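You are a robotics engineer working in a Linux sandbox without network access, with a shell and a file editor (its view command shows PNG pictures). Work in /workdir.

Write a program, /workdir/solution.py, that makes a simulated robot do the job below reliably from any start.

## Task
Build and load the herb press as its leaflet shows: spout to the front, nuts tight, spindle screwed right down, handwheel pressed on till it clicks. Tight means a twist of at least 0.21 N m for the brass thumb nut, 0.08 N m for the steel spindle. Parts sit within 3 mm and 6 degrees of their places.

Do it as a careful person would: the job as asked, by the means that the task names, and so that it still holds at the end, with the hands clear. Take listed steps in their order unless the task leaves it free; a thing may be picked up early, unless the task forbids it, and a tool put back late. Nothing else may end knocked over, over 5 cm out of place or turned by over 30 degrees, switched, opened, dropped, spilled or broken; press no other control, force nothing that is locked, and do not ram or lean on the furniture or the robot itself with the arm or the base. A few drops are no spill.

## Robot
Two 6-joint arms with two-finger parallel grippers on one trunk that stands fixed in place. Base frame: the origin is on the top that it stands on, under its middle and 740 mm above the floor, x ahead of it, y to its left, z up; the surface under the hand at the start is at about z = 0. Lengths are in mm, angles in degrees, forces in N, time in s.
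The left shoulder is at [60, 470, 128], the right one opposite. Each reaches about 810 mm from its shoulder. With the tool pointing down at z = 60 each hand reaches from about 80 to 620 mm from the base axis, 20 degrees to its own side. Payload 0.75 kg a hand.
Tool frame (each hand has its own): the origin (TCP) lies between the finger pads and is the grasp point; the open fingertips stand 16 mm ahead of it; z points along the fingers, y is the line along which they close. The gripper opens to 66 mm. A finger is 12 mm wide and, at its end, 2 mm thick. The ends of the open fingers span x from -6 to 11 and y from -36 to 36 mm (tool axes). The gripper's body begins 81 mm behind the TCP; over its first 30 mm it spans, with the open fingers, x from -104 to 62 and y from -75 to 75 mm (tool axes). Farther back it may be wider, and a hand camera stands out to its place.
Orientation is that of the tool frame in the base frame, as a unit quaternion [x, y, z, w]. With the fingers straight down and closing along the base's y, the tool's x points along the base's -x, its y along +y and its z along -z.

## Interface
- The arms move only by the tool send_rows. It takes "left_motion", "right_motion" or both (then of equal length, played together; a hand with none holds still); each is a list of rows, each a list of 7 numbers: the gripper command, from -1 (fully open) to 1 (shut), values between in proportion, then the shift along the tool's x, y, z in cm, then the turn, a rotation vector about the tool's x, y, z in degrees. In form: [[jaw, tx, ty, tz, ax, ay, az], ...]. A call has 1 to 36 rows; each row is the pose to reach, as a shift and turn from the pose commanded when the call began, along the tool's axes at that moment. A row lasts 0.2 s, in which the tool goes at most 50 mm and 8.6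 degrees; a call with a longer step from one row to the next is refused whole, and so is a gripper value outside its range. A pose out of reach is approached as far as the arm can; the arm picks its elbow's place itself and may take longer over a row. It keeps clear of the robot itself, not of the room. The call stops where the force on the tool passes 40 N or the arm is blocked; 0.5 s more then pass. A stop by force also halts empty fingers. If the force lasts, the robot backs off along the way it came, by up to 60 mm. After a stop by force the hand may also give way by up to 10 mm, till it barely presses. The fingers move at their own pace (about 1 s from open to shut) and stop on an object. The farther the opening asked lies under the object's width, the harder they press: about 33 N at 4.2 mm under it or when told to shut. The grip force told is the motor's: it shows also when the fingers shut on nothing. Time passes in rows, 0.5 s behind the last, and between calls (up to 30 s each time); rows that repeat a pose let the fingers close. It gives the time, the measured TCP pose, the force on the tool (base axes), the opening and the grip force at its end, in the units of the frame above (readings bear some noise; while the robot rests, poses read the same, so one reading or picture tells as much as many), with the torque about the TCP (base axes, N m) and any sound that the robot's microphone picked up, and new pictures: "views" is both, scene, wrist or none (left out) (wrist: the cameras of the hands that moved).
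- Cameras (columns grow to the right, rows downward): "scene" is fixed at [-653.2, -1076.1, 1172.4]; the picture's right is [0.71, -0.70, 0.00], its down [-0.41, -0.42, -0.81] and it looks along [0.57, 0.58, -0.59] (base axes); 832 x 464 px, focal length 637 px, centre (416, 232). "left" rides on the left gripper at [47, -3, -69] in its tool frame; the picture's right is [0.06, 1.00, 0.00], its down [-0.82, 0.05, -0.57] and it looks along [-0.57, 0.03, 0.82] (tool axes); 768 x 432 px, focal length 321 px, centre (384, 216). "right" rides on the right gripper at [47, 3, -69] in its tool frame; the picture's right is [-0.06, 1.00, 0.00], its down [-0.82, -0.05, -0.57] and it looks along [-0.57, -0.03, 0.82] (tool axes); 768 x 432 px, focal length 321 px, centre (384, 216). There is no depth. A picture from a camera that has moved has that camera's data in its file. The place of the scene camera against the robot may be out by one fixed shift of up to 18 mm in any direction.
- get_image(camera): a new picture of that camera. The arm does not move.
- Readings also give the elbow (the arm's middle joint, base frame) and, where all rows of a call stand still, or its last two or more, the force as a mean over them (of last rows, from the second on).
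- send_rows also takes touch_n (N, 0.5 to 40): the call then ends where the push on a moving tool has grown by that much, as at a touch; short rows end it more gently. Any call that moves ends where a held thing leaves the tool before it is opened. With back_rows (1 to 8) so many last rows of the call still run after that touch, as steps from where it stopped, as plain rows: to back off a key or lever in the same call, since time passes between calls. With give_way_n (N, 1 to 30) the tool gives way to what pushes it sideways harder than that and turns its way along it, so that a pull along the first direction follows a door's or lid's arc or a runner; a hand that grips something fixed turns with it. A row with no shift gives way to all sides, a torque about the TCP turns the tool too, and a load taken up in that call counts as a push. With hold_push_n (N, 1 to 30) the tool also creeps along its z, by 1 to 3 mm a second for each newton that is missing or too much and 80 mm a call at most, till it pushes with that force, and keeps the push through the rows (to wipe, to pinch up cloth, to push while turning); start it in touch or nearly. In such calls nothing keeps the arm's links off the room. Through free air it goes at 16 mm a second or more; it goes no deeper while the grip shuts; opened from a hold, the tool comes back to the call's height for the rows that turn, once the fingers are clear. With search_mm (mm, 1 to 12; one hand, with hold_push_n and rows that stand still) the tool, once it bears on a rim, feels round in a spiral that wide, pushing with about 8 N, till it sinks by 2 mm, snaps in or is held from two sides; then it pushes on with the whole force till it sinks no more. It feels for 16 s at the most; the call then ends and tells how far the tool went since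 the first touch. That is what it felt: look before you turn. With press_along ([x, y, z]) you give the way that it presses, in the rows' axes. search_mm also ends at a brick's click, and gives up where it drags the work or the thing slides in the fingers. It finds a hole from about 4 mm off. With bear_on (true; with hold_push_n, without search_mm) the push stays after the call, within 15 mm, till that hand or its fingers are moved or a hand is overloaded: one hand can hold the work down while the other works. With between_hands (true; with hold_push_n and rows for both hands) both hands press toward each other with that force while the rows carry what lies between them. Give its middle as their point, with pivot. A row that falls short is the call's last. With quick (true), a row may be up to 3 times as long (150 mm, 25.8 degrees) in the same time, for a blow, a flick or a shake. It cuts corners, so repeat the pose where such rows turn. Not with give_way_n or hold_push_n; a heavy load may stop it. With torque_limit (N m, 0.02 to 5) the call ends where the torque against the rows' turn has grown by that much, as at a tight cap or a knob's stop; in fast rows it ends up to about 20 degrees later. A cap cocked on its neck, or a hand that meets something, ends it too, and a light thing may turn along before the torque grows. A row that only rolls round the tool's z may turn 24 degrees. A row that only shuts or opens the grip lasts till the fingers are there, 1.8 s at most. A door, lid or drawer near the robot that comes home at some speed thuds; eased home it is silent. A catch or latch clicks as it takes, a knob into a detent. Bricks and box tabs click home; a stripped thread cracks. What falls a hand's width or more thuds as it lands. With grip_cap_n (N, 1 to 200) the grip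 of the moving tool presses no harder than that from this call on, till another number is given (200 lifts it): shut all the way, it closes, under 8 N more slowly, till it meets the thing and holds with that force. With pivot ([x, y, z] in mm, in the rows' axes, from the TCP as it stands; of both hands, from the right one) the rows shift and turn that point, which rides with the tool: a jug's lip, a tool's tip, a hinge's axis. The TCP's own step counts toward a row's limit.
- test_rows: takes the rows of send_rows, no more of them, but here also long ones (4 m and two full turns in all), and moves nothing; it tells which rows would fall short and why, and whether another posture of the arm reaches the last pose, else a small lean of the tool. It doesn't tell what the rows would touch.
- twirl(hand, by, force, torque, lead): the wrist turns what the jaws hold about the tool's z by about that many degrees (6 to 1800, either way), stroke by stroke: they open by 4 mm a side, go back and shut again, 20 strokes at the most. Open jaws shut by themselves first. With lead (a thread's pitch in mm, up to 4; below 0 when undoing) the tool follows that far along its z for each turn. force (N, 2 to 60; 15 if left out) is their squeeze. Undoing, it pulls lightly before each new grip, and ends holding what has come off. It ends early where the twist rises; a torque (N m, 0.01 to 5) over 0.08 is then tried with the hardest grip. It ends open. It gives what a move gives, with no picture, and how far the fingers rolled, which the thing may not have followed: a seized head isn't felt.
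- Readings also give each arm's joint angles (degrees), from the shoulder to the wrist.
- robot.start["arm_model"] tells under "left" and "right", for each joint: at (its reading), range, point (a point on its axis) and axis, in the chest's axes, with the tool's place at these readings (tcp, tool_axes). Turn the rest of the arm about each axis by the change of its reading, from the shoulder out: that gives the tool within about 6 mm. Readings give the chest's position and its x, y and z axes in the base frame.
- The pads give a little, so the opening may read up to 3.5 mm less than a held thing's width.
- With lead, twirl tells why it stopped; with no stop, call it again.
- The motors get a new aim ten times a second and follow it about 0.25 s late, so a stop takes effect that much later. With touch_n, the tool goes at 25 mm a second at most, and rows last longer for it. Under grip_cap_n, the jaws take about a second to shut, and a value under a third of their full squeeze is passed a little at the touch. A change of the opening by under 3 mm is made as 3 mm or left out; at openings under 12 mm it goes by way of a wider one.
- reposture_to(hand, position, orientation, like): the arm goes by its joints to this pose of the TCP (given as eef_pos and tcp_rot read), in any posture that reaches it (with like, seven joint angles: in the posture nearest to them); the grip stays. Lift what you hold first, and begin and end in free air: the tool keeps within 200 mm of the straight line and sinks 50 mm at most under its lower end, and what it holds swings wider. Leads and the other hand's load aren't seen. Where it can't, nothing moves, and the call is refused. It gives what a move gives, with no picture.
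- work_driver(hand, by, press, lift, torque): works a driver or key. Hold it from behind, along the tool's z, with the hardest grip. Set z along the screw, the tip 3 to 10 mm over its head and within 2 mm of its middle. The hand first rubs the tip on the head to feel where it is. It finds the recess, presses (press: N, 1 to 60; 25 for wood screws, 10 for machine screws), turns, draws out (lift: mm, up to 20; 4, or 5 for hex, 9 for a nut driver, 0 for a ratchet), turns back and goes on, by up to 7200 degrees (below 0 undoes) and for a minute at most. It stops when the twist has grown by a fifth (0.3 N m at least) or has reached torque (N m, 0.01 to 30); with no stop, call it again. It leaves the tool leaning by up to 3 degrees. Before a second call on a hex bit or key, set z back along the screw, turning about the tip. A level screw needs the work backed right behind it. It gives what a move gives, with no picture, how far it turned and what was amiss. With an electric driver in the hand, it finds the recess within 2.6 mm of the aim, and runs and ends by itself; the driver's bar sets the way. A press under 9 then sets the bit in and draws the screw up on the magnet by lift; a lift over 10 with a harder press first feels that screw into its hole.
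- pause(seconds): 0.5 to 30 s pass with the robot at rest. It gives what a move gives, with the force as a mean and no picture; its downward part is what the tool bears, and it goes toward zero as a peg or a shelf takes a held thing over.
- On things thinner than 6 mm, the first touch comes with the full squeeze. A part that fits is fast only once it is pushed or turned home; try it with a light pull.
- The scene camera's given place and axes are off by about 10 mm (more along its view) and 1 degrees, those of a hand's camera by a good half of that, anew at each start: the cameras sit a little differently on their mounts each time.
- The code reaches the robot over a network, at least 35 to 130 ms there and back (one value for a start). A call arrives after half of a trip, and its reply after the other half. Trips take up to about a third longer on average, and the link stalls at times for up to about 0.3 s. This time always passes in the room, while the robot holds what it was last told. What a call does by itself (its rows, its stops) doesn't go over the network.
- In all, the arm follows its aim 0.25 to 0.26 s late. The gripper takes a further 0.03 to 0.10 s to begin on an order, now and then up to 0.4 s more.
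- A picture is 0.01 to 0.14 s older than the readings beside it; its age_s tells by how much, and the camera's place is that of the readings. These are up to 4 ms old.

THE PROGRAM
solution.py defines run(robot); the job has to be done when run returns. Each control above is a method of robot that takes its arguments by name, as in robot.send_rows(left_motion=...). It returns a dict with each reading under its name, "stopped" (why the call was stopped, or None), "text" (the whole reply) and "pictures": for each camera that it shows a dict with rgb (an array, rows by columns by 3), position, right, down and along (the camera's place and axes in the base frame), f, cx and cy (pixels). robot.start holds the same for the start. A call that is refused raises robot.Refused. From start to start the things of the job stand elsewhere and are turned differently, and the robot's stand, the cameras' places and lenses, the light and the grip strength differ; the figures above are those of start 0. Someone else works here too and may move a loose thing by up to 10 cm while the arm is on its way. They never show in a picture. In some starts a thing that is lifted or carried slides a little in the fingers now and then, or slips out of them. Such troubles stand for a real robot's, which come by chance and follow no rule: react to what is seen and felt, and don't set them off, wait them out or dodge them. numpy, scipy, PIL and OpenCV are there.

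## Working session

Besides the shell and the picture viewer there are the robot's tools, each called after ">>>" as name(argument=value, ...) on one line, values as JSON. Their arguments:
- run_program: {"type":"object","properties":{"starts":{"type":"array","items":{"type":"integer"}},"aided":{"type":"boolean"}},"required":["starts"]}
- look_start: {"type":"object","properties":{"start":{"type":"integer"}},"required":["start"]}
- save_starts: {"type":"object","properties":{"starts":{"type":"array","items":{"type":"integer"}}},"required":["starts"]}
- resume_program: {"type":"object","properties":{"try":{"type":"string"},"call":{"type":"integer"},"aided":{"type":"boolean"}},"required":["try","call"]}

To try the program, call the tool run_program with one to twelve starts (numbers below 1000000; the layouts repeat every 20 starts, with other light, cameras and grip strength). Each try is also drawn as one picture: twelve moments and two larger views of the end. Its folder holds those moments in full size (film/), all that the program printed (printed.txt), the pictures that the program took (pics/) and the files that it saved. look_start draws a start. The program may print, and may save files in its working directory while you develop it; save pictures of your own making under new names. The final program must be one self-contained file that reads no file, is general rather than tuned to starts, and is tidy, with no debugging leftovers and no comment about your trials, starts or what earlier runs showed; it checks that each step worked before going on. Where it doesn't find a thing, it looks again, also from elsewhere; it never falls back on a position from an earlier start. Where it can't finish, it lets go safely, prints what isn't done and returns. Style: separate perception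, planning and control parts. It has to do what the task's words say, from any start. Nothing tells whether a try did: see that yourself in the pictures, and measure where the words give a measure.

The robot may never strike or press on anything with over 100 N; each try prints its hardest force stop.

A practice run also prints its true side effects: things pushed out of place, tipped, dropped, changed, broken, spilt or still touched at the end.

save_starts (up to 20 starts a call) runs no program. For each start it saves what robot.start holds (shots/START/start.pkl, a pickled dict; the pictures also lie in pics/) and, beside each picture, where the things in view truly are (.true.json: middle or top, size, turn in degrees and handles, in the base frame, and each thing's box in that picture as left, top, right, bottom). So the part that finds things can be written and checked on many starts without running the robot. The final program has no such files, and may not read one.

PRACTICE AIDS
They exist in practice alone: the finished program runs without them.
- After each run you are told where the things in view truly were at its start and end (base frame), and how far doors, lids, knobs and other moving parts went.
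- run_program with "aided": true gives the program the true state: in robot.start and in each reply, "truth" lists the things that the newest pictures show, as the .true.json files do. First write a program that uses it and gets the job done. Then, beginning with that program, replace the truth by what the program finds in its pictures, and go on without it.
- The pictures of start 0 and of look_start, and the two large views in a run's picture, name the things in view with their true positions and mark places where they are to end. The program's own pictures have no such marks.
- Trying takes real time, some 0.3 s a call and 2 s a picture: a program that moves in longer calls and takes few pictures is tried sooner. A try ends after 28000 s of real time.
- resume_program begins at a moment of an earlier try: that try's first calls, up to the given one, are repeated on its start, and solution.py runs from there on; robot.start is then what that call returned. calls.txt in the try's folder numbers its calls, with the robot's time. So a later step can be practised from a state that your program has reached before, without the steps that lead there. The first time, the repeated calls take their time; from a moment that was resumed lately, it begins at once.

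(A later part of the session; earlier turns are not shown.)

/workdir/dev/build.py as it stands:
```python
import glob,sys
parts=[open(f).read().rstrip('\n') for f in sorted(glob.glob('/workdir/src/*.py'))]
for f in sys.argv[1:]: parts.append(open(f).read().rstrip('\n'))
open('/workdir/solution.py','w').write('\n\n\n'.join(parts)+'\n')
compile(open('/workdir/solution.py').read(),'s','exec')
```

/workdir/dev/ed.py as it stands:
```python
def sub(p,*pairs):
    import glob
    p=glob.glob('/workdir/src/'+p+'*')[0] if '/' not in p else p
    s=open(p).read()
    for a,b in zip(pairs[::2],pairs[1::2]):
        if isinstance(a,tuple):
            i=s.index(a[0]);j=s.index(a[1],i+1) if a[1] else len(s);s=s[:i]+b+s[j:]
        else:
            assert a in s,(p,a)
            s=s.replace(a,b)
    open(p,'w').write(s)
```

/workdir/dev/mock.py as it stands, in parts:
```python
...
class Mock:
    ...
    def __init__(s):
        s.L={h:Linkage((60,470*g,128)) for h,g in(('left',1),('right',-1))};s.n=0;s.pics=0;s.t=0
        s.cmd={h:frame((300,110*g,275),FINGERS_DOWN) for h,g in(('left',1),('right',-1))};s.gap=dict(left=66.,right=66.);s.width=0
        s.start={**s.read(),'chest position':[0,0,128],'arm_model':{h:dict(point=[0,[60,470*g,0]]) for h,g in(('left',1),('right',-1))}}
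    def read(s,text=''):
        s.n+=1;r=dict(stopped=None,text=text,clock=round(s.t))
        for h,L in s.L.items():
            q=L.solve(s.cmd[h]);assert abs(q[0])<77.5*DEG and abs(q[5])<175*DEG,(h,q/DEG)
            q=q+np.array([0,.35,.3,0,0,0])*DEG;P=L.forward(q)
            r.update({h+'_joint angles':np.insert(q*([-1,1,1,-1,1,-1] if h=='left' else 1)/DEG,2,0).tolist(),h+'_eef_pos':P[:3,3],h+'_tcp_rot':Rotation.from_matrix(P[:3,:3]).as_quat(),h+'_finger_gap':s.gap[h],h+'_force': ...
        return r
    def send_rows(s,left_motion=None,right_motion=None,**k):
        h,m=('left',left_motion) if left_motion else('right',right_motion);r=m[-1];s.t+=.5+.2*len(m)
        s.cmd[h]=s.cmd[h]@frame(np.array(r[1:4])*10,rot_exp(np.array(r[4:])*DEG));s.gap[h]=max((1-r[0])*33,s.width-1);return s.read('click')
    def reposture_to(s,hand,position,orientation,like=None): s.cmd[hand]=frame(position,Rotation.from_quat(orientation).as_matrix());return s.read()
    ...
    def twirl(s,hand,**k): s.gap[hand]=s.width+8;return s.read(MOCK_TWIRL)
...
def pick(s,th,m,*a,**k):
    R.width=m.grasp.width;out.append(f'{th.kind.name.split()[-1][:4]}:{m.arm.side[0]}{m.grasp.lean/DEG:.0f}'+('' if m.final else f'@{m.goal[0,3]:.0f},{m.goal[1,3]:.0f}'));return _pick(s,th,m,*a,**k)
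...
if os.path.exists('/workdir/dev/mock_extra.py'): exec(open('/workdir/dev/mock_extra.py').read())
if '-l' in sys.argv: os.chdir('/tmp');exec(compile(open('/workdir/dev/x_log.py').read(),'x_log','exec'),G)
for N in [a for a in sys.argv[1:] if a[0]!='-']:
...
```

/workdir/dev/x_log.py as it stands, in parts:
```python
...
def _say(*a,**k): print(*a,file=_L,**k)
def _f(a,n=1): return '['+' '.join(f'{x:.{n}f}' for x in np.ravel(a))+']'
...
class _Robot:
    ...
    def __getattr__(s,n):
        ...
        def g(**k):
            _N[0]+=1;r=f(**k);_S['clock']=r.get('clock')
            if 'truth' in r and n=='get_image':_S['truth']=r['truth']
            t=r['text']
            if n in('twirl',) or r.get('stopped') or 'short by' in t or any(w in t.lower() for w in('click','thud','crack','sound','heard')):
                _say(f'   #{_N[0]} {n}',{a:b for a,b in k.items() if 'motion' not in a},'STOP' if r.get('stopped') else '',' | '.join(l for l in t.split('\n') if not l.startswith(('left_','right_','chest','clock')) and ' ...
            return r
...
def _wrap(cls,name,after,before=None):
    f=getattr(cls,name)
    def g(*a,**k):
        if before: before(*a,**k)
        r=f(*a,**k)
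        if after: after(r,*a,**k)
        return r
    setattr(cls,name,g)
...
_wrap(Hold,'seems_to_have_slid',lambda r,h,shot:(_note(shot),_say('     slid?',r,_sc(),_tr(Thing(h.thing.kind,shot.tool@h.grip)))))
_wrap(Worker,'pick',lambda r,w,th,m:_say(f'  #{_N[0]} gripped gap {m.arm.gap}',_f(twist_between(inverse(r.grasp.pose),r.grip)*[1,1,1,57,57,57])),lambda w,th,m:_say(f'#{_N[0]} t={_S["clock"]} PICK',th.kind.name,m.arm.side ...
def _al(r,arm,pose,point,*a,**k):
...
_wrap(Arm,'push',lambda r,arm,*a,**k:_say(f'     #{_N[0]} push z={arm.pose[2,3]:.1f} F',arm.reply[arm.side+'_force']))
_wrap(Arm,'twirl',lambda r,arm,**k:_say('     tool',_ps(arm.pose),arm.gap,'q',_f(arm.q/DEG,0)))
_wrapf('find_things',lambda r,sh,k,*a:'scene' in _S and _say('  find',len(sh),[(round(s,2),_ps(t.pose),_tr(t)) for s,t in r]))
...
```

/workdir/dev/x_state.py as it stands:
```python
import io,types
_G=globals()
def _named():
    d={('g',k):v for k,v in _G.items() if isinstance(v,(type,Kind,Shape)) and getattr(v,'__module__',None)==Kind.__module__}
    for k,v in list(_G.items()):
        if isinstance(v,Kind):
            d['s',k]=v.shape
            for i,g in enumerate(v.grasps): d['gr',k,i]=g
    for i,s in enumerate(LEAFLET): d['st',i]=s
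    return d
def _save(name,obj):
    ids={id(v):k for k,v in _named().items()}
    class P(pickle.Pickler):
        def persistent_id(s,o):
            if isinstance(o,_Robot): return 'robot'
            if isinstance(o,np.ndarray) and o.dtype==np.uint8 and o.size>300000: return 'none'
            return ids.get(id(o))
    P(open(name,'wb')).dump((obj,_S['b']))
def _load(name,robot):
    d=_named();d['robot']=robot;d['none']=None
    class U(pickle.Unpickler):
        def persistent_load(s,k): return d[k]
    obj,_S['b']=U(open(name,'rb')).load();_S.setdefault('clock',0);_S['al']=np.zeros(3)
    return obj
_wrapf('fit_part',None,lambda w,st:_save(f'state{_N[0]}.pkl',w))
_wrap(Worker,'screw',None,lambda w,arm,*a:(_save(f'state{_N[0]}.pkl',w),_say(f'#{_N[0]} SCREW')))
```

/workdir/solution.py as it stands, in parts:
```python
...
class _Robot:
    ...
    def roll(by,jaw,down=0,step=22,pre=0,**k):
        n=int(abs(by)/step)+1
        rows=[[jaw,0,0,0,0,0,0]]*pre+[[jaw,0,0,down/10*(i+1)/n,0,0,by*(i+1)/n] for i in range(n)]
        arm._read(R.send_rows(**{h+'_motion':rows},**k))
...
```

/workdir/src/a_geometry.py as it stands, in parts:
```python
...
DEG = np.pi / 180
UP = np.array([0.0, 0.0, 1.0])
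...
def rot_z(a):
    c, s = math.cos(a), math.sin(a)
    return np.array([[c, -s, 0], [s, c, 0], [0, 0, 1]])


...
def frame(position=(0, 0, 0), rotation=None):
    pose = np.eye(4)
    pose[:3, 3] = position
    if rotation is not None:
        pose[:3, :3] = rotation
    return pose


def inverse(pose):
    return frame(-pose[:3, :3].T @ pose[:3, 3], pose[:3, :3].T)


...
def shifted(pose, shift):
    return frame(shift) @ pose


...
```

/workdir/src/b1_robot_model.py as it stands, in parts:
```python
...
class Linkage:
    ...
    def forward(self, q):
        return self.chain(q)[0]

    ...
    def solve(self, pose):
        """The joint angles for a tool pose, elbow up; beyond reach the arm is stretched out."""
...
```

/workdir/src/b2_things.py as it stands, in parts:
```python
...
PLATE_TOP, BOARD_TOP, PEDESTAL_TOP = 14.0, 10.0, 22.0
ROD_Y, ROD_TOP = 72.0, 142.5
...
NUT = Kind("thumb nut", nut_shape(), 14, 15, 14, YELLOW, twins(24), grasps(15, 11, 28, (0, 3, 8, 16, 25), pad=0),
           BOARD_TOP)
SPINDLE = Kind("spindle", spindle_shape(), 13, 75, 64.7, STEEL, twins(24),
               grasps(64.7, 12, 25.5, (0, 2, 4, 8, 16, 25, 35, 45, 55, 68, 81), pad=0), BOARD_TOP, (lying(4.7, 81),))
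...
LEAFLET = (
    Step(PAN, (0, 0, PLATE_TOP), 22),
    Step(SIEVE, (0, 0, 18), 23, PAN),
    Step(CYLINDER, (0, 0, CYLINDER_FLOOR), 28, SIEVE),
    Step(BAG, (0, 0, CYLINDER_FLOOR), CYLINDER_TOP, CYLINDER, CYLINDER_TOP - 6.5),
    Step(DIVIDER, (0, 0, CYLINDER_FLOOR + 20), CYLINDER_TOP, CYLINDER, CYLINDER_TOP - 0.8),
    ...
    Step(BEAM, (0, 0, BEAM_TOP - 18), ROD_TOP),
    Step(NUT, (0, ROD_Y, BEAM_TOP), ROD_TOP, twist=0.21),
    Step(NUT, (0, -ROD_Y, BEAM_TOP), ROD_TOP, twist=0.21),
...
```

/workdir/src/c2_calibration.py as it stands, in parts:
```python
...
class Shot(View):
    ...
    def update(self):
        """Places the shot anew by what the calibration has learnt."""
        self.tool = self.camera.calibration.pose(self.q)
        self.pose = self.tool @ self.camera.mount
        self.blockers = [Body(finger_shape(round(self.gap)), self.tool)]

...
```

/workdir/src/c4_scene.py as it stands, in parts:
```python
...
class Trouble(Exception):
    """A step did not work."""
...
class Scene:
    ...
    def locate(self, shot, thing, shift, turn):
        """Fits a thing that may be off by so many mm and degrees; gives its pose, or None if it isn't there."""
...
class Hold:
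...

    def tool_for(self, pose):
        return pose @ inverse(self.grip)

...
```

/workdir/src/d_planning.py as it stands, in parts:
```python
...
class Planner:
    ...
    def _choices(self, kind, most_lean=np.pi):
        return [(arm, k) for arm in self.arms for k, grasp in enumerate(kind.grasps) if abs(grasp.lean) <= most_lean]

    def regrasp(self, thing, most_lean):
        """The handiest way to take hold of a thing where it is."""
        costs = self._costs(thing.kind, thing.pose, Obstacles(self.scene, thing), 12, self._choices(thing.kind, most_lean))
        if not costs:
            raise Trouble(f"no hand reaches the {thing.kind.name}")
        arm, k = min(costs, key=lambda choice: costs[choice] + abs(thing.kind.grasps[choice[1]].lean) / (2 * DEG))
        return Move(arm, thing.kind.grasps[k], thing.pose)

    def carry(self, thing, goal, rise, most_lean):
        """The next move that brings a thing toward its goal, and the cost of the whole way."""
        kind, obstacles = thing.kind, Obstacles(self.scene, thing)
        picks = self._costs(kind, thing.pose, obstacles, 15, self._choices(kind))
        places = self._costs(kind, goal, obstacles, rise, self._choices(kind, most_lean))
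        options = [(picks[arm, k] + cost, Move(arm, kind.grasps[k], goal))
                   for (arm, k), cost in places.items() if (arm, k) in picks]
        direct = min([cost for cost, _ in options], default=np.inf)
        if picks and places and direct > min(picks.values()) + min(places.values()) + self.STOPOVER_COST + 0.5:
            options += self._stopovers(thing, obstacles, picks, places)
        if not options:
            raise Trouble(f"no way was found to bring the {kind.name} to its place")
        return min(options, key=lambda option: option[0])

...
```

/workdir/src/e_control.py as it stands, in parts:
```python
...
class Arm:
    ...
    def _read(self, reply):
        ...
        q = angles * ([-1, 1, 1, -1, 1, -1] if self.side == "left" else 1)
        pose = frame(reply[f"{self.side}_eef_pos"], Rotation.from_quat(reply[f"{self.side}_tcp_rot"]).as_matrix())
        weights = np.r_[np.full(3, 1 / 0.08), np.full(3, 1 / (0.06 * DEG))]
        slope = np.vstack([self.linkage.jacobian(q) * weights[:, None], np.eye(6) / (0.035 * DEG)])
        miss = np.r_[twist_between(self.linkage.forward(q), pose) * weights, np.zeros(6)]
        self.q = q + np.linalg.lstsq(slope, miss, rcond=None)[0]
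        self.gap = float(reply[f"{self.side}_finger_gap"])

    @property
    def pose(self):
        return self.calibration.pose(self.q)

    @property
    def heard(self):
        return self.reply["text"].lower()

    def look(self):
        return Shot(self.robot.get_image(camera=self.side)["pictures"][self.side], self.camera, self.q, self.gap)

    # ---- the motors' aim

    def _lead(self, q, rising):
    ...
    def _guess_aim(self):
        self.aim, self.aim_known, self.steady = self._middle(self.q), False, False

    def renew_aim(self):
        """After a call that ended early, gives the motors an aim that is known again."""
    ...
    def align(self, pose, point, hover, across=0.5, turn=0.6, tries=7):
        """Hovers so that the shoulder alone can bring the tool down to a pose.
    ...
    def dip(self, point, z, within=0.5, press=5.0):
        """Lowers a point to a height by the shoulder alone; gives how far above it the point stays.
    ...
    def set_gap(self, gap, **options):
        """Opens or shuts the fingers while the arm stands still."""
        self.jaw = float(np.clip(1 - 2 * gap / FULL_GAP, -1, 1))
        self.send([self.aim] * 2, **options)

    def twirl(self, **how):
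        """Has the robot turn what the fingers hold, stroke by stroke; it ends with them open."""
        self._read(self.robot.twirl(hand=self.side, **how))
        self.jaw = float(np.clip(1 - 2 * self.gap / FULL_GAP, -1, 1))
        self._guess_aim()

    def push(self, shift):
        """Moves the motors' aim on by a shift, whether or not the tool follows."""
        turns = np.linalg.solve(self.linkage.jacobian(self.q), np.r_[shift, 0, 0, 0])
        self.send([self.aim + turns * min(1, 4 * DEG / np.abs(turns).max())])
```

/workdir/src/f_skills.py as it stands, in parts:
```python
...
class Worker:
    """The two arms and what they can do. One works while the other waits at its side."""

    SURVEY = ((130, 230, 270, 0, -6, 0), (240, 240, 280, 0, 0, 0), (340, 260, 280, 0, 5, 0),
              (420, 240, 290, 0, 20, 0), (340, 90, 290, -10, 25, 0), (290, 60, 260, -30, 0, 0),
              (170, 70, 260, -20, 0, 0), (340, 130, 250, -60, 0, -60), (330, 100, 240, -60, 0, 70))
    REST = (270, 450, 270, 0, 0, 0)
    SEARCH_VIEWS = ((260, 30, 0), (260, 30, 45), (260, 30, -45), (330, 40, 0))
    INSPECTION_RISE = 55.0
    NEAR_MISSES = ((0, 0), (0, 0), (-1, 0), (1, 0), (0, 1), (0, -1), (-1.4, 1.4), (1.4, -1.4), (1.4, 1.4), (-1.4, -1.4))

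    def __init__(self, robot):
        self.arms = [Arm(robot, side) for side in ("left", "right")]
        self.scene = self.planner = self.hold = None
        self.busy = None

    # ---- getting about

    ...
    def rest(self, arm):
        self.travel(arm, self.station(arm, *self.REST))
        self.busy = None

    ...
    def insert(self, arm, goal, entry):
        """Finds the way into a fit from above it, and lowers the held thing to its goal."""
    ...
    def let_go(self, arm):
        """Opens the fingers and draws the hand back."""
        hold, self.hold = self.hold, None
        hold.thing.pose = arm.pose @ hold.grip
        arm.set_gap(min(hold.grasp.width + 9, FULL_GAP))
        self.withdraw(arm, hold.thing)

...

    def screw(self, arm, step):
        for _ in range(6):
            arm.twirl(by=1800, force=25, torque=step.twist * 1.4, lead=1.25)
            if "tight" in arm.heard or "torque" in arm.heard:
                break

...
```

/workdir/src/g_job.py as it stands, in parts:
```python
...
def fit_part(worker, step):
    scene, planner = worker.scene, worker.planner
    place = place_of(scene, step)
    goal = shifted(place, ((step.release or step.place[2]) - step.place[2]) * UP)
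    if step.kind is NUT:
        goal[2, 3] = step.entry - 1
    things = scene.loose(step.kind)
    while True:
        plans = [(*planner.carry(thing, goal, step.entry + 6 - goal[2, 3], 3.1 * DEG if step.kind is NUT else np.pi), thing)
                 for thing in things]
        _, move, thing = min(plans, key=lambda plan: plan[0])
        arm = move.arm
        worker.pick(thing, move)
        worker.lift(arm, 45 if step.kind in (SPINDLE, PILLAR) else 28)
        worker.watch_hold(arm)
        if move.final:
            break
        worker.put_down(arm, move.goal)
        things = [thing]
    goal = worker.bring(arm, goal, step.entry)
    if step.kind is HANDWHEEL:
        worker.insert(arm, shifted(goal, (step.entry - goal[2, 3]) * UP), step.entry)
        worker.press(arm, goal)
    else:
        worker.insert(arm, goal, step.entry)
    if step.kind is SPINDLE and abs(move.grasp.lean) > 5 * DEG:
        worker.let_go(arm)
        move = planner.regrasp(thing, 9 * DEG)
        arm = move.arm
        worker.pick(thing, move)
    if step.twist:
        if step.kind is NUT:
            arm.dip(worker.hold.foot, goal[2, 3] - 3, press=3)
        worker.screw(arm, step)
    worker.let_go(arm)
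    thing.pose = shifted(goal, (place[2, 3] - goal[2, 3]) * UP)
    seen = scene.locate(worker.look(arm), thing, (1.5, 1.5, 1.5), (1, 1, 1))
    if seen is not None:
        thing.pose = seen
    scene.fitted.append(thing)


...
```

```bash
cd /workdir; cat src/c3_finding.py
```

```text
# ======================================================================================
# Perception: finding the press, the parts and the bare table
# ======================================================================================

TABLE_LOW, TABLE_HIGH = np.array([0.0, -600.0]), np.array([760.0, 600.0])


def level_grid(low, high, step, z):
    xs, ys = (np.arange(a, b, step) for a, b in zip(low, high))
    return np.stack(np.broadcast_arrays(xs[:, None], ys[None, :], float(z)), axis=-1)


def likeness(tones, ranges):
    """How well colours match these ranges, from 0 to 1."""
    low, high = np.transpose(ranges)
    excess = np.maximum(np.maximum(low - tones, tones - high), 0) / [0.045, 0.055, 0.12]
    return np.exp(-0.5 * (excess ** 2).sum(axis=-1))


def edge_field(image):
    """The edges of an image as complex numbers: strength from 0 to 1, at twice their angle."""
    slope = cv2.Sobel(image, -1, 1, 0) + 1j * cv2.Sobel(image, -1, 0, 1)
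    doubled = (slope ** 2).reshape(*image.shape[:2], -1).sum(axis=2)
    return doubled / (np.abs(doubled) + 0.35)


def level_maps(shots, points, ranges):
    """Lays the shots onto a level grid; gives their mean likeness to a colour, and their mean edges."""
    colour, edges, count = (np.zeros(points.shape[:2], kind) for kind in (float, complex, float))
    for shot in shots:
        seen = shot.sees(points)
        if seen.any():
            window = ndimage.find_objects(seen.astype(int))[0]
            tones = shot.tones(points[window])
            weight = ndimage.binary_erosion(seen[window]) * 1e5 / ((points[window] - shot.eye) ** 2).sum(axis=2)
            colour[window] += weight * likeness(tones, ranges)
            edges[window] += weight * edge_field(tones * [2, 2, 1])
            count[window] += weight
    return colour / np.maximum(count, 0.3), edges / np.maximum(count, 0.3)


def correlate(image, kernel):
    return cv2.filter2D(image.astype(np.float32), -1, kernel.astype(np.float32), borderType=cv2.BORDER_CONSTANT)


def learn_wood(camera, shots):
    """Takes the commonest colour on the table's plane as that of its wood."""
    camera.wood = np.zeros(3)
    points = level_grid((100, -400), (500, 400), 10, 0).reshape(-1, 3)
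    tones = np.vstack([shot.tones(points[shot.sees(points)]) for shot in shots])
    for _ in range(3):
        camera.wood = np.median(tones, axis=0)
        tones = tones[np.linalg.norm((tones - camera.wood) * [1, 1, 0.3], axis=1) < 0.2]


def blue_plate(shots):
    """The rough pose of the base, from where the shots show most blue; None if there is too little."""
    points = level_grid(TABLE_LOW, TABLE_HIGH, 4, PLATE_TOP)
    blue, _ = level_maps(shots, points, DEEP_BLUE)
    plate, found = np.pad(np.ones((29, 47)), ((14, 14), (5, 5))) / (29 * 47), []
    for yaw in range(-40, 41, 5):
        share = correlate(blue, ndimage.rotate(plate, yaw, reshape=False, order=1))
        cell = np.unravel_index(share.argmax(), share.shape)
        found.append((share[cell] - 0.002 * abs(yaw), frame(points[cell] * [1, 1, 0], rot_z(yaw * DEG))))
    share, pose = max(found, key=lambda item: item[0])
    return pose if share > 0.45 else None


def base_bodies(pose):
    return [Body(shape, pose) for shape in BASE_SHAPES]


def sight_base(shot, base, blockers=()):
    """Teaches a hand where it is from the base in its picture; tells whether the base was seen."""
    calibration, tcp = shot.camera.calibration, shot.tool[:3, 3]
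    width = 9 if len(calibration.sightings) < 3 else 4
    fit = fit_bodies(shot, base_bodies(base), tcp, 2 * shot.doubt(tcp), blockers, width, tries=4)
    if fit.score < (0.42 if fit.count >= 70 else 0.55) or fit.count < 35:
        return False
    calibration.add(shot.q, inverse(fit.motion) @ shot.tool, fit.information)
    shot.update()
    return True


def calibrate(camera, shots, rough, base):
    """Calibrates a hand from its shots of the base, which it has seen at about the rough pose."""
    shots = sorted(shots, key=lambda shot: -len(outline(shot, base_bodies(rough))))
    fits = [fit_bodies(shot, base_bodies(rough), rough[:3, 3], spread(9, 3), width=9, tries=4) for shot in shots[:3]]
    fit, first = max(zip(fits, shots), key=lambda pair: pair[0].score * pair[0].count ** 0.25)
    if fit.score < 0.38:
        return False
    camera.calibration.add(first.q, base @ inverse(fit.motion @ rough) @ first.tool, np.linalg.inv(spread(0.5, 0.2)))
    for shot in shots:
        shot.update()
        sight_base(shot, base)
    return len(camera.calibration.sightings) > 2


@functools.lru_cache(maxsize=None)
def stencils(kind, tilt, step):
    """For each way that a part may face: its yaw and the kernels that match its patch and its rim from above."""
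    found, fine = [], 3
    for yaw in np.arange(0, 1 if kind.round and tilt < 0.1 else 360, 7.5) * DEG:
        body = Body(kind.shape, frame(rotation=rot_z(yaw) @ rot_y(tilt)))
        half = int(np.abs(body.cloud[:, :2]).max() / step) + 6
        reach = (half + (fine - 1) / (2 * fine)) * step
        cells = level_grid((-reach, -reach), (reach + 0.1, reach + 0.1), step / fine, 0)
        covered = body.crossed(1e5 * UP, cells.reshape(-1, 3) - 1e5 * UP, 2.0).reshape(cells.shape[:2])
        inside = cv2.resize(ndimage.binary_fill_holes(covered) * 1.0, (2 * half + 1,) * 2, interpolation=cv2.INTER_AREA)
        around = ndimage.binary_dilation(inside > 0, iterations=3) & (inside == 0)
        rim = edge_field(0.2 * inside)
        found.append((yaw, inside / inside.sum() - 0.5 * around / around.sum(), rim / np.abs(rim).sum()))
    return found


def proposals(shots, kind, rest, low, high, count, step=2.5):
    """Poses, resting as given, at which the shots show a patch of the kind's colour and outline."""
    tilt = round(tilt_of(rest), 3)
    points = level_grid(low, high, step, rest[2, 3] + (kind.face if tilt < 0.1 else 4))
    colour, edges = level_maps(shots, points, kind.tone)
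    best, yaws = np.zeros((2, *colour.shape))
    for yaw, patch, rim in stencils(kind, tilt, step):
        match = np.maximum(correlate(edges.real, rim.real) + correlate(edges.imag, rim.imag), 0)
        score = match * np.maximum(correlate(colour, patch) + 0.15, 0)
        best, yaws = np.maximum(score, best), np.where(score > best, yaw, yaws)
    peaks = np.argwhere((best == ndimage.maximum_filter(best, 9)) & (best > max(0.02, 0.3 * best.max())))
    peaks = sorted(map(tuple, peaks), key=lambda cell: -best[cell])[:count]
    return [frame(points[cell] * [1, 1, 0], rot_z(yaws[cell])) @ rest for cell in peaks]


def face_likeness(shot, thing, blockers=()):
    """How well the colour where the thing shows matches its kind; None if too little of it is in view."""
    cloud, upright = thing.kind.shape.cloud, tilt_of(thing.pose) < 0.3
    points = cloud[cloud[:, 2] > thing.kind.face - 10] if upright else cloud
    points = carry(thing.pose, points * [0.85, 0.85, 1])
    points = points[shot.sees(points, blockers)]
    return likeness(shot.tones(points), thing.kind.tone).mean() if len(points) > 8 else None


def confirm(shots, kind, pose, blockers):
    """Fits a proposed pose in the shots that show it best; gives a score and the thing."""
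    thing = Thing(kind, pose)
    plain = kind.round and tilt_of(pose) < 0.1
    shown = [(len(outline(shot, [thing.body], blockers)) / np.linalg.norm(thing.middle - shot.eye) ** 0.5, k)
             for k, shot in enumerate(shots) if shot.within(shot.project(thing.middle)[0], -40)]
    scores, twists = [], []
    for size, k in sorted(shown, reverse=True)[:3]:
        cov = spread((2.5, 2.5, 1.2), (0.3, 0.3, 0.1 if plain else 6)) + shots[k].doubt(thing.middle)
        fit = fit_bodies(shots[k], [thing.body], thing.middle, cov, blockers, 4, 2, size_doubt=0.01)
        colour = face_likeness(shots[k], Thing(kind, fit.motion @ pose), blockers)
        if size > 0.5 * max(shown)[0] and fit.count > 20 and colour is not None:
            scores.append(fit.score * min(0.3 + 1.4 * colour, 1) * min(fit.seen / 0.3, 1))
            twists.append(twist_between(pose, fit.motion @ pose))
    if not scores:
        return 0.0, thing
    twist = np.average(twists, axis=0, weights=np.power(scores, 4) + 1e-9) * [1, 1, 0, 0, 0, not plain]
    return np.mean(scores), Thing(kind, displaced(pose, twist))


def overlap(a, b):
    return min(a.distance(b.cloud).min(), b.distance(a.cloud).min()) < -1.5


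def find_things(shots, kind, count, rests, known, low=TABLE_LOW, high=TABLE_HIGH):
    """The best matches of a kind that leave room for the known bodies, as (score, thing)."""
    found = []
    for rest in rests:
        for pose in proposals(shots, kind, rest, low, high, count + 4):
            if not any(body.distance(carry(pose, [(0, 0, kind.face - 2)]))[0] < 0 for body in known):
                found.append(confirm(shots, kind, pose, known))
    chosen = []
    for score, thing in sorted(found, key=lambda item: -item[0]):
        if score > 0.3 and all(np.linalg.norm(thing.middle - other.middle) > 1.6 * kind.radius for _, other in chosen):
            chosen.append((score, thing))
    return chosen[:count]


class TableMap:
    """Where the table is bare, and how high whatever else stands on it may be."""

    STEP, CLUTTER_HEIGHT, BLOCK_HEIGHT, LEAFLET_SLOPE, LEAFLETS_FROM = 6.0, 85.0, 42.0, 1.45, 450.0

    def __init__(self, shots, known):
        self.points = level_grid(TABLE_LOW, TABLE_HIGH, self.STEP, 0)
        bare, board, seen = np.zeros((3, *self.points.shape[:2]), bool)
        for shot in shots:
            visible = shot.sees(self.points, known)
            for cells, tone, z in ((bare, WOOD, 0), (board, DARK_WOOD, BOARD_TOP)):
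                alike = ndimage.uniform_filter(likeness(shot.tones(self.points + z * UP), tone), 2) > 0.5
                cells |= ndimage.binary_opening(alike & visible, np.ones((3, 3)))
            seen |= visible
        beside = cKDTree(np.vstack([body.cloud[:, :2] for body in known])).query(self.points[..., :2])[0]
        board = ndimage.binary_dilation(ndimage.binary_closing(board, iterations=3)) & ~bare
        labels, _ = ndimage.label(ndimage.binary_closing(bare | (beside < 16)))
        clear = labels == np.bincount(labels[labels > 0]).argmax()
        self.room = ndimage.distance_transform_edt(clear & ~board) * self.STEP
        behind = np.cumsum(clear[::-1], axis=0)[::-1] == 0
        run = np.clip(np.cumsum(behind, axis=0) * self.STEP, 0, np.maximum(self.points[..., 0] - self.LEAFLETS_FROM, 0))
        clutter = ndimage.binary_opening(~clear & ~board & (seen | (run > 0)))
        self.height = np.maximum(clutter * np.clip(self.LEAFLET_SLOPE * run, self.CLUTTER_HEIGHT, 280),
                                 board * np.where(beside < 36, BOARD_TOP, self.BLOCK_HEIGHT))
        self.cloud = self._outer_points()

    def _outer_points(self):
        height = self.height[::2, ::2]
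        lowest = ndimage.minimum_filter(height, 3)
        return np.array([(x, y, z) for (x, y, _), low, high in
                         zip(self.points[::2, ::2][height > 0], lowest[height > 0], height[height > 0])
                         for z in np.arange(high, low - 1e-3, -14)]).reshape(-1, 3)

    def room_at(self, point):
        """The distance from a point to the nearest place that isn't plain table."""
        cell = np.round((point[:2] - TABLE_LOW) / self.STEP).astype(int)
        return self.room[tuple(np.clip(cell, 0, np.array(self.room.shape) - 1))]
```

```bash
cd /workdir; python3 - <<'E'
import sys;sys.path.insert(0,'dev')
from ed import sub
sub('b2_',"""           BOARD_TOP)
SPINDLE""","""           BOARD_TOP, tilt_shows=False)
SPINDLE""",
"ROD_TOP, twist=0.21)","ROD_TOP, release=ROD_TOP - 5, twist=0.21)")
sub('e_',("    def twirl(self","    def push("),'''    def roll(self, angle, pace, sink=0.0, **options):
        """Works the fingers, then turns the last joint to an angle, at so many degrees a row, while sinking.

        Tells whether the joint got there.
        """
        turn = angle - self.q[5]
        shares = np.linspace(0, 1, int(abs(turn) / (pace * DEG)) + 2)
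        rows = [[self.jaw, 0, 0, share * sink / 10, 0, 0, share * turn / DEG] for share in shares]
        self._read(self.robot.send_rows(**{f"{self.side}_motion": rows}, **options))
        self.aim, self.steady = self.linkage.solve(self.linkage.forward(self.aim) @ frame(sink * UP, rot_z(turn))), False
        if self.reply["stopped"] or "short by" in self.heard:
            self._guess_aim()
        return abs(angle - self.q[5]) < 4 * DEG and not self.reply["stopped"]

    @property
    def twist(self):
        """The torque with which the hand turns what it holds."""
        return -np.dot(self.reply[f"{self.side}_moment"], self.pose[:3, 2])

    @property
    def thrust(self):
        """The force with which the hand presses down."""
        return self.reply[f"{self.side}_force"][2]

''')
sub('f_',("    def screw(self",""),'''    # ---- screwing and pressing

    def screw(self, arm, twist):
        """Runs the held thing down its thread, stroke by stroke, till it takes this twist."""
        hold = self.hold
        arm.roll(-self.STROKE, 22)
        for _ in range(45):
            if not arm.roll(self.STROKE, 10, self.SINK, torque_limit=0.1) and self._tighten(arm, twist):
                return
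            self._regrip(arm)
        raise Trouble(f"the {hold.thing.kind.name} does not get tight")

    def _regrip(self, arm):
        """Turns the open fingers back round the thing, and shuts them on it where it now is."""
        hold = self.hold
        thing = hold.thing
        thing.pose = frame(shifted(thing.pose, -self.SINK * UP)[:3, 3])
        arm.set_gap(hold.grasp.width + 11)
        arm.renew_aim()
        arm.roll(-self.STROKE, 22)
        seen = self.scene.locate(self.look(arm), thing, (0.4, 0.4, 1.5), (0.1, 0.1, 0.1))
        if seen is not None:
            thing.pose[2, 3] = seen[2, 3]
        pinch = carry(inverse(hold.grasp.pose), hold.grasp.pinch)
        miss = carry(thing.pose, hold.grasp.pinch) - carry(arm.pose, pinch)
        if np.linalg.norm(miss[:2]) > 2.2 or miss[2] > 3:
            arm.align(shifted(arm.pose, miss), pinch, 1.5, across=1.0, turn=1.5, tries=3)
        arm.dip(pinch, carry(thing.pose, hold.grasp.pinch)[2], within=1.2, press=2)
        arm.set_gap(0)

    def _tighten(self, arm, twist):
        """Turns on by small steps; tells whether the twist came to well above the one asked."""
        twists = [0.0]
        while arm.q[5] < self.STROKE + 6 * DEG and len(twists) < 24:
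            arm.roll(arm.q[5] + 3.5 * DEG, 4)
            twists.append(arm.twist)
            if np.mean(twists[-2:]) > twist + 0.11:
                return True
        return False

    def press(self, arm):
        """Pushes down, harder and harder, till there is a click; tells whether there was one."""
        for _ in range(14):
            arm.push(-2.5 * UP)
            if "click" in arm.heard:
                return True
            if arm.thrust > 33 or arm.reply["stopped"]:
                break
        return False
''',
"    INSPECTION_RISE = 55.0\n","    INSPECTION_RISE, STROKE, SINK = 55.0, 160 * DEG, 1.1\n")
sub('d_',"def carry(self, thing, goal, rise, most_lean):","def carry(self, thing, goal, rise):",
"self._choices(kind, most_lean))\n        options","self._choices(kind))\n        options")
sub('g_',"""    if step.kind is NUT:
        goal[2, 3] = step.entry - 1
""","",", 3.1 * DEG if step.kind is NUT else np.pi), thing)\n                 for","), thing) for",
"worker.press(arm, goal)","worker.press(arm)",
("    if step.kind is SPINDLE and","    worker.let_go(arm)\n    thing.pose = shifted"),"""    if step.twist:
        if worker.hold.off_axis:
            worker.let_go(arm)
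            thing.pose = shifted(goal, (thing.pose[2, 3] - goal[2, 3]) * UP)
            move = planner.regrasp(thing, 9 * DEG)
            arm = move.arm
            worker.pick(thing, move)
        thing.pose = shifted(goal, (thing.pose[2, 3] - goal[2, 3]) * UP)
        worker.screw(arm, step.twist)
""")
sub('c4_','''    def tool_for(self''','''    @property
    def off_axis(self):
        """Whether a roll of the hand would do more than turn the thing about its own axis."""
        return np.linalg.norm(carry(self.grip, self.grasp.pinch)[:2]) > 2.5 or self.grip[2, 2] > -np.cos(4.5 * DEG)

    def tool_for(self''')
s=open('dev/x_log.py').read()
i=s.index("_wrap(Arm,'twirl'");j=s.index('\n',i)
s=s[:i]+"""_wrap(Arm,'roll',lambda r,arm,a,pace,*b,**k:_say(f' {arm.q[5]/DEG:.0f}:{arm.twist:.2f}',end='') if pace<5 else pace<20 and _say(f'  #{_N[0]} stroke',r,f'{arm.q[5]/DEG:.0f} {arm.twist:.2f} gap {arm.gap}',_f(arm.pose[:3,3]-_S['b']),'F',arm.reply[arm.side+'_force']))"""+s[j:]
s=s.replace('_S["clock"]','_S.get("clock")').replace("_S['clock']=r.get('clock')","_S['clock']=r.get('clock') or _S.get('clock')")
open('dev/x_log.py','w').write(s)
E
cat > dev/x_t.py <<'E'
def _run(R):
    w=_load('/workdir/runs/022_start1/state406.pkl',R);_S['scene']=w.scene
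    try:
        for step in LEAFLET[len(w.scene.fitted):]: fit_part(w,step)
        w.rest(w.busy)
    except Trouble as t: print(t)
E
sed -i 's/h+._force.:\[0,0,0\]/h+"_force":[0,0,0],h+"_moment":[0,0,s.tau]/; s/s.n=0;s.pics=0/s.tau=0;s.k=0;s.n=0;s.pics=0/' dev/mock.py
python3 - <<'E'
s=open('/workdir/dev/mock.py').read()
s=s.replace("return s.read('click')","""r=s.read('click')
        if 'torque_limit' in k:
            s.k+=1
            if s.k%4==0: s.tau=.5;r['stopped']='torque';s.cmd[h]=s.cmd[h]@frame(rotation=rot_z(-1));r.update({a:b for a,b in s.read().items() if a!='stopped'})
        return r""")
open('/workdir/dev/mock.py','w').write(s)
E
OMP_NUM_THREADS=1 timeout 400 python3 dev/mock.py -l 2 1 6 15 | tail -5; python3 dev/build.py dev/x_log.py dev/x_state.py dev/x_t.py
```

```text
2 pan:r0 siev:l0 cyli:l8 bag:r16 divi:l0 bag:r16 ram:r16 pill:l0 pill:l25 cros:l8 nut:l-3 nut:l16 nut:r0 spin:l0 hand:l0 calls 461 pics 113 t 604 cpu 6
1 pan:r0 siev:l0 cyli:l-25 bag:r0 divi:l0 bag:r0 ram:r16 pill:l0 pill:l35 cros:r8 nut:l-3 nut:l-25 nut:r0 spin:l8 spin:l4 hand:l16 calls 477 pics 115 t 626 cpu 7
6 pan:r0 siev:l0 cyli:r-16 bag:r16 divi:l0 bag:r16 ram:l8 pill:l0 pill:l25 cros:l-25 nut:l0 nut:l16 nut:r0 spin:l0 hand:l0 calls 464 pics 113 t 612 cpu 6
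15 pan:r0 siev:l8 cyli:r0 bag:r0 divi:l16 bag:r0 ram:r0 pill:l16 pill:l45 cros:r-16 nut:l0 nut:l8@215,-5 nut:r3 spin:l25 spin:r0 hand:l25 calls 489 pics 117 t 645 cpu 7
```

>>> resume_program(try="022_start1", call=406, aided=true)

```text
start 1: the program ran to its end; ended at 1263 s after 433 calls; force stops 1, the hardest at 50 N; side effects: press spindle is still touched; picture: runs/026_start1/film.png
truly, at the start (base frame, mm): drip pan middle [245.0, -232.0, 10.0], turned -160.0 degrees; brass sieve middle [306.0, 306.0, 27.0], turned -81.0 degrees; perforated cylinder middle [106.0, 23.0, 30.0], turned -101.0 degrees; herb bag middle [397.0, -267.0, 10.0], turned 109.0 degrees; white divider middle [318.0, 227.0, 25.0], turned -81.0 degrees; herb bag middle [368.0, -176.0, 10.0], turned -155.0 degrees; steel ram middle [468.0, -10.0, 15.0], turned 61.0 degrees; black pillar middle [441.0, 326.0, 59.0], turned -81.0 degrees; black pillar middle [450.0, 270.0, 59.0], turned -81.0 degrees; blue crossbeam middle [182.0, -58.0, 9.0], turned -10.0 degrees; brass thumb nut middle [370.0, 331.0, 18.0], turned 69.0 degrees; brass thumb nut middle [384.0, 274.0, 18.0], turned -81.0 degrees; steel spindle middle [400.0, 222.0, 47.0], turned -81.0 degrees; red handwheel middle [183.0, 135.0, 9.0], turned -26.0 degrees; green sprayer middle [280.0, -455.0, 46.0], turned -59.0 degrees; wooden parts board middle [374.0, 270.0, 20.0], turned -81.0 degrees
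truly, at the end (base frame, mm): drip pan middle [339.0, 0.0, 24.0], turned -91.0 degrees; brass sieve middle [349.0, 0.0, 23.0], turned 174.0 degrees; perforated cylinder middle [349.0, 0.0, 53.0], turned 95.0 degrees; steel ram middle [349.0, 1.0, 83.0], turned 62.0 degrees; black pillar middle [350.0, -72.0, 63.0], turned -96.0 degrees; blue crossbeam middle [349.0, 1.0, 121.0], turned -90.0 degrees; brass thumb nut middle [350.0, -72.0, 137.0], turned 11.0 degrees; steel spindle middle [349.0, -1.0, 177.0], turned -94.0 degrees; red handwheel middle [183.0, 135.0, 9.0], turned -26.0 degrees; green sprayer middle [280.0, -455.0, 46.0], turned -59.0 degrees; green sprayer middle [230.0, -455.0, 46.0], turned 34.0 degrees; green sprayer middle [280.0, -505.0, 46.0], turned -28.0 degrees; green sprayer middle [230.0, -505.0, 46.0], turned 65.0 degrees; green sprayer middle [280.0, -555.0, 46.0], turned 3.0 degrees; green sprayer middle [230.0, -555.0, 46.0], turned 96.0 degrees; pink sprayer holder middle [255.0, -505.0, 24.0], turned -90.0 degrees
the spindle does not go into its place
```

```bash
cd /workdir; cat > dev/tr.sh <<'E'
#!/bin/bash
# tr.sh RUN FROMPATTERN : short trace
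awk -v pat="$2" '$0~pat{p=1} p' /workdir/runs/$1/trace.txt | grep -vE "align True" | sed -E "s/ +/ /g; s/pic[0-9]+ [0-9.]+\/[0-9]+( \[[^]]*\])?//; s/; the commanded pose is now the measured one//; s/\[0.0 0.0 /[0 0 /" | cut -c1-${3:-170}
E
chmod +x dev/tr.sh; dev/tr.sh 026_start1 . | grep -vE "locate thumb|dip to"
```

```text
==== #0 t=0 thumb nut
#0 t=0 PICK thumb nut left -3 True [20.0 331.2 10.0][0 0 0.0]
 #13 gripped gap 26.6 [0.8 0.0 -0.1 0.0 0.1 0.0]
 #15  hold True 0.44/161 0.43/161 [0.7 0.0 -0.0 -0.0 0.1 -0.0] [19.1 331.0 39.4][-0.1 0.1 -0.2] err[-0.9 0.0 0.9] true[20 331 46] tilt 0
 #17  hold True 0.34/160 0.35/158 [0.5 -0.1 0.9 0.0 0.1 0.0] [-2.1 71.4 197.5][0.1 0.0 -60.0] err[-0.1 0.4 -1.0] true[-2 71 206] tilt 0
 #19  slid? False 0.42/160 0.42/160 err[-0.3 0.1 -0.3] true[1 72 151] tilt 0
#25 SCREW
 #27 stroke True 159 0.04 gap 26.6 [0.4 71.1 158.7] F [-2.7, 2.9, 2.2]
 #32 stroke True 159 0.02 gap 26.4 [0.3 70.8 155.0] F [-0.6, 0.2, 3.3]
 #37 stroke True 159 0.05 gap 26.6 [0.6 70.7 155.6] F [-2.4, 2.7, 0.1]
 #42 stroke True 159 0.06 gap 26.6 [0.9 70.5 153.9] F [0.5, -0.5, 0.0]
 #47 stroke True 159 0.02 gap 26.6 [0.6 70.9 152.6] F [-1.6, 2.1, 0.5]
 #52 stroke True 159 0.06 gap 26.6 [1.1 70.6 151.8] F [1.1, -0.9, 3.5]
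 #57 stroke True 159 0.04 gap 26.6 [0.6 70.8 150.9] F [-2.2, 2.3, 0.6]
 #62 send_rows {'torque_limit': 0.1} STOP stopped in row 29 (left hand): the torque grew by the amount asked
 #62 stroke False 107 -0.14 gap 26.7 [0.7 71.3 149.5] F [-1.2, 2.1, 0.5]
==== #78 t=753.3 thumb nut
#78 t=753.3 PICK thumb nut left 25 True [33.8 273.5 10.0][0 0 0.0]
 #88 gripped gap 26.7 [-0.4 0.0 0.4 0.0 -0.2 0.0]
 #90  hold True 0.48/158 0.49/156 [-0.9 -0.1 1.2 0.0 -0.2 -0.0] [33.7 272.9 41.7][-0.1 0.1 -120.1] err[-0.3 -0.1 0.2] true[34 273 49] tilt 0
 #92  hold True 0.43/154 0.43/147 [-1.3 0.1 2.3 0.0 -0.2 -0.0] [-2.8 -72.0 196.4][0.2 -0.0 -60.2] err[0.2 -1.0 -1.1] true[-3 -71 205] tilt 0
 #94  slid? False 0.40/150 0.41/147 err[0.7 -0.9 -1.5] true[0 -69 159] tilt 0
#103 t=790.2 PICK thumb nut right 0 True [0.0 -72.0 136.1][0 0 -60.0]
 #119 gripped gap 26.6 [-0.2 0.0 -2.0 0.0 -0.1 0.0]
#119 SCREW
 #120 send_rows {} STOP stopped in row 7 (right hand): the held thing left the tool
 #121 stroke True 160 -0.01 gap 0.0 [18.4 -86.4 153.7] F [-0.4, -0.5, -0.6]
 #132 align False off [27.5 -16.1 0.0 0.1 -1.3 -4.1] h3.5 [51 28 63 -4 88 -154]
 #136 send_rows {'torque_limit': 0.1} STOP stopped in row 21 (right hand): the torque grew by the amount asked
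 #136 stroke False 27 0.01 gap 0.0 [14.2 -87.0 155.1] F [1.7, 1.3, 1.5]
 30:0.04 34:0.07 37:0.03 41:0.03 44:0.04 48:0.05 51:0.06 55:0.06 58:0.05 62:0.02 65:0.07 69:0.03 72:0.01 76:0.05 80:0.02 83:-0.00 87:0.01 90:-0.00 94:0.04 97:0.03 100:-0.
 #170 align False off [26.1 -11.9 0.0 0.5 -1.7 -4.6] h3.9 [52 26 66 -5 85 40]
 #174 stroke True 159 -0.03 gap 0.0 [18.7 -86.5 149.3] F [1.8, -7.0, 8.0]
 #184 align False off [-10.5 -0.2 -0.0 -0.1 1.0 0.7] h-7.8 [55 28 65 -2 90 -163]
 #186 send_rows {'torque_limit': 0.1} STOP stops so far: 1, the hardest at 50 N | stopped in row 7 (right hand): the torque grew by the amount asked
 #186 stroke False -117 -0.03 gap 25.4 [-6.8 -70.6 146.4] F [-1.0, -0.8, 0.4]
 -114:0.01 -111:0.01 -108:0.08 -104:0.08 -101:0.12 -97:0.09 -93:0.11 -90:0.13 -87:0.13 -83:0.17 -80:0.15 -76:0.13 -73:0.14 -70:0.15 -66:0.13 -63:0.14 -59:0.19 -56:0.13 -5
 #220 stroke True 160 0.01 gap 26.6 [-0.0 -71.1 152.4] F [1.9, 0.9, 5.4]
 #229 stroke True 159 0.03 gap 26.6 [-0.3 -71.5 150.8] F [-0.5, -2.2, -0.1]
 #237 stroke True 159 0.04 gap 26.4 [-0.1 -71.2 151.2] F [0.2, -0.9, 0.3]
 #242 stroke True 160 0.02 gap 26.6 [-0.1 -71.0 150.9] F [2.5, 3.7, -0.6]
 #247 stroke True 160 0.03 gap 26.6 [-0.2 -71.8 150.5] F [-0.8, -0.5, -0.2]
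 #252 send_rows {'torque_limit': 0.1} STOP stops so far: 1, the hardest at 50 N | stopped in row 23 (right hand): the torque grew by the amount asked
 #252 stroke False 39 -0.12 gap 26.6 [-0.2 -71.5 149.7] F [0.9, -1.3, 1.1]
==== #263 t=1045.5 spindle
#263 t=1045.5 PICK spindle left 8 True [49.0 220.9 10.0][0 0 0.0]
 #267  locate spindle 0.39/216 [48.7 221.6 10.9][-0.1 0.1 -0.0] err[-1.3 -0.4 1.4] true[50 222 47] tilt 0
 #270  locate spindle 0.41/217 [48.6 221.6 11.0][-0.1 0.2 0.0] err[-1.4 -0.2 1.5] true[50 222 47] tilt 0
 #277 gripped gap 24.6 [0.2 0.0 -0.6 0.0 -0.1 0.0]
 #279  hold True 0.50/202 0.51/201 [-0.7 0.4 0.2 -0.3 -0.4 0.4] [49.4 220.9 58.5][-0.9 0.5 -45.1] err[-0.2 0.3 0.0] true[49 221 96] tilt 1
 #281  hold True 0.52/202 0.52/202 [-0.3 0.4 0.5 -0.3 0.3 0.4] [-0.8 -4.2 183.3][-1.2 2.7 -60.2] err[-0.6 -0.4 -0.3] true[-1 -2 221] tilt 3
 #283  slid? False 0.52/201 0.52/200 err[-0.2 -0.8 -0.5] true[-1 1 171] tilt 1
 #297  slid? False 0.51/201 0.51/199 err[0.1 0.4 0.0] true[0 -1 173] tilt 1
 #313  hold True 0.54/201 0.54/199 [-0.8 0.2 1.1 -0.1 0.1 0.2] [0.5 -3.2 187.8][-1.5 3.1 -59.7] err[-0.5 -0.3 -2.8] true[0 -1 228] tilt 5
 #315  slid? False 0.53/199 0.53/201 err[-0.0 -0.2 -0.9] true[-1 1 176] tilt 2
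 #328  slid? False 0.52/199 0.52/198 err[-0.6 0.5 -1.1] true[0 0 174] tilt 1
 #345  hold True 0.53/199 0.53/199 [-1.5 0.2 1.6 -0.1 -0.3 0.1] [1.4 -3.3 190.0][-2.0 3.5 -59.8] err[0.1 -1.0 -0.6] true[0 0 228] tilt 5
 #347  slid? False 0.53/199 0.53/198 err[-0.8 0.4 -0.9] true[1 2 176] tilt 2
 #359  slid? False 0.51/199 0.52/198 err[-0.7 0.6 -0.7] true[0 0 174] tilt 1
 #373  hold True 0.51/198 0.52/199 [-2.0 -0.0 2.1 0.1 -0.6 -0.1] [0.5 -3.1 188.6][-1.9 3.6 -59.8] err[-0.7 -0.8 -0.9] true[0 0 227] tilt 5
 #375  slid? False 0.52/198 0.52/198 err[0.0 -0.5 -0.7] true[-2 3 174] tilt 2
 #383 align False off [-0.1 -0.6 0.0 0.0 -0.1 0.2] h6.9 
 #392  slid? False 0.51/199 0.52/199 err[-0.4 -0.8 -0.7] true[1 0 177] tilt 1
 #403  hold True 0.52/197 0.52/198 [-2.1 -0.1 2.5 0.2 -0.6 -0.2] [3.4 -3.8 185.5][-1.9 3.3 -59.9] err[0.1 -0.6 -1.1] true[2 -1 224] tilt 5
 #405  slid? False 0.52/198 0.52/198 err[0.0 -0.3 -1.1] true[0 2 174] tilt 2
 #418  slid? False 0.50/198 0.51/198 err[-0.7 -0.6 -1.1] true[0 0 173] tilt 2
end 433 1263.1 653 11
```

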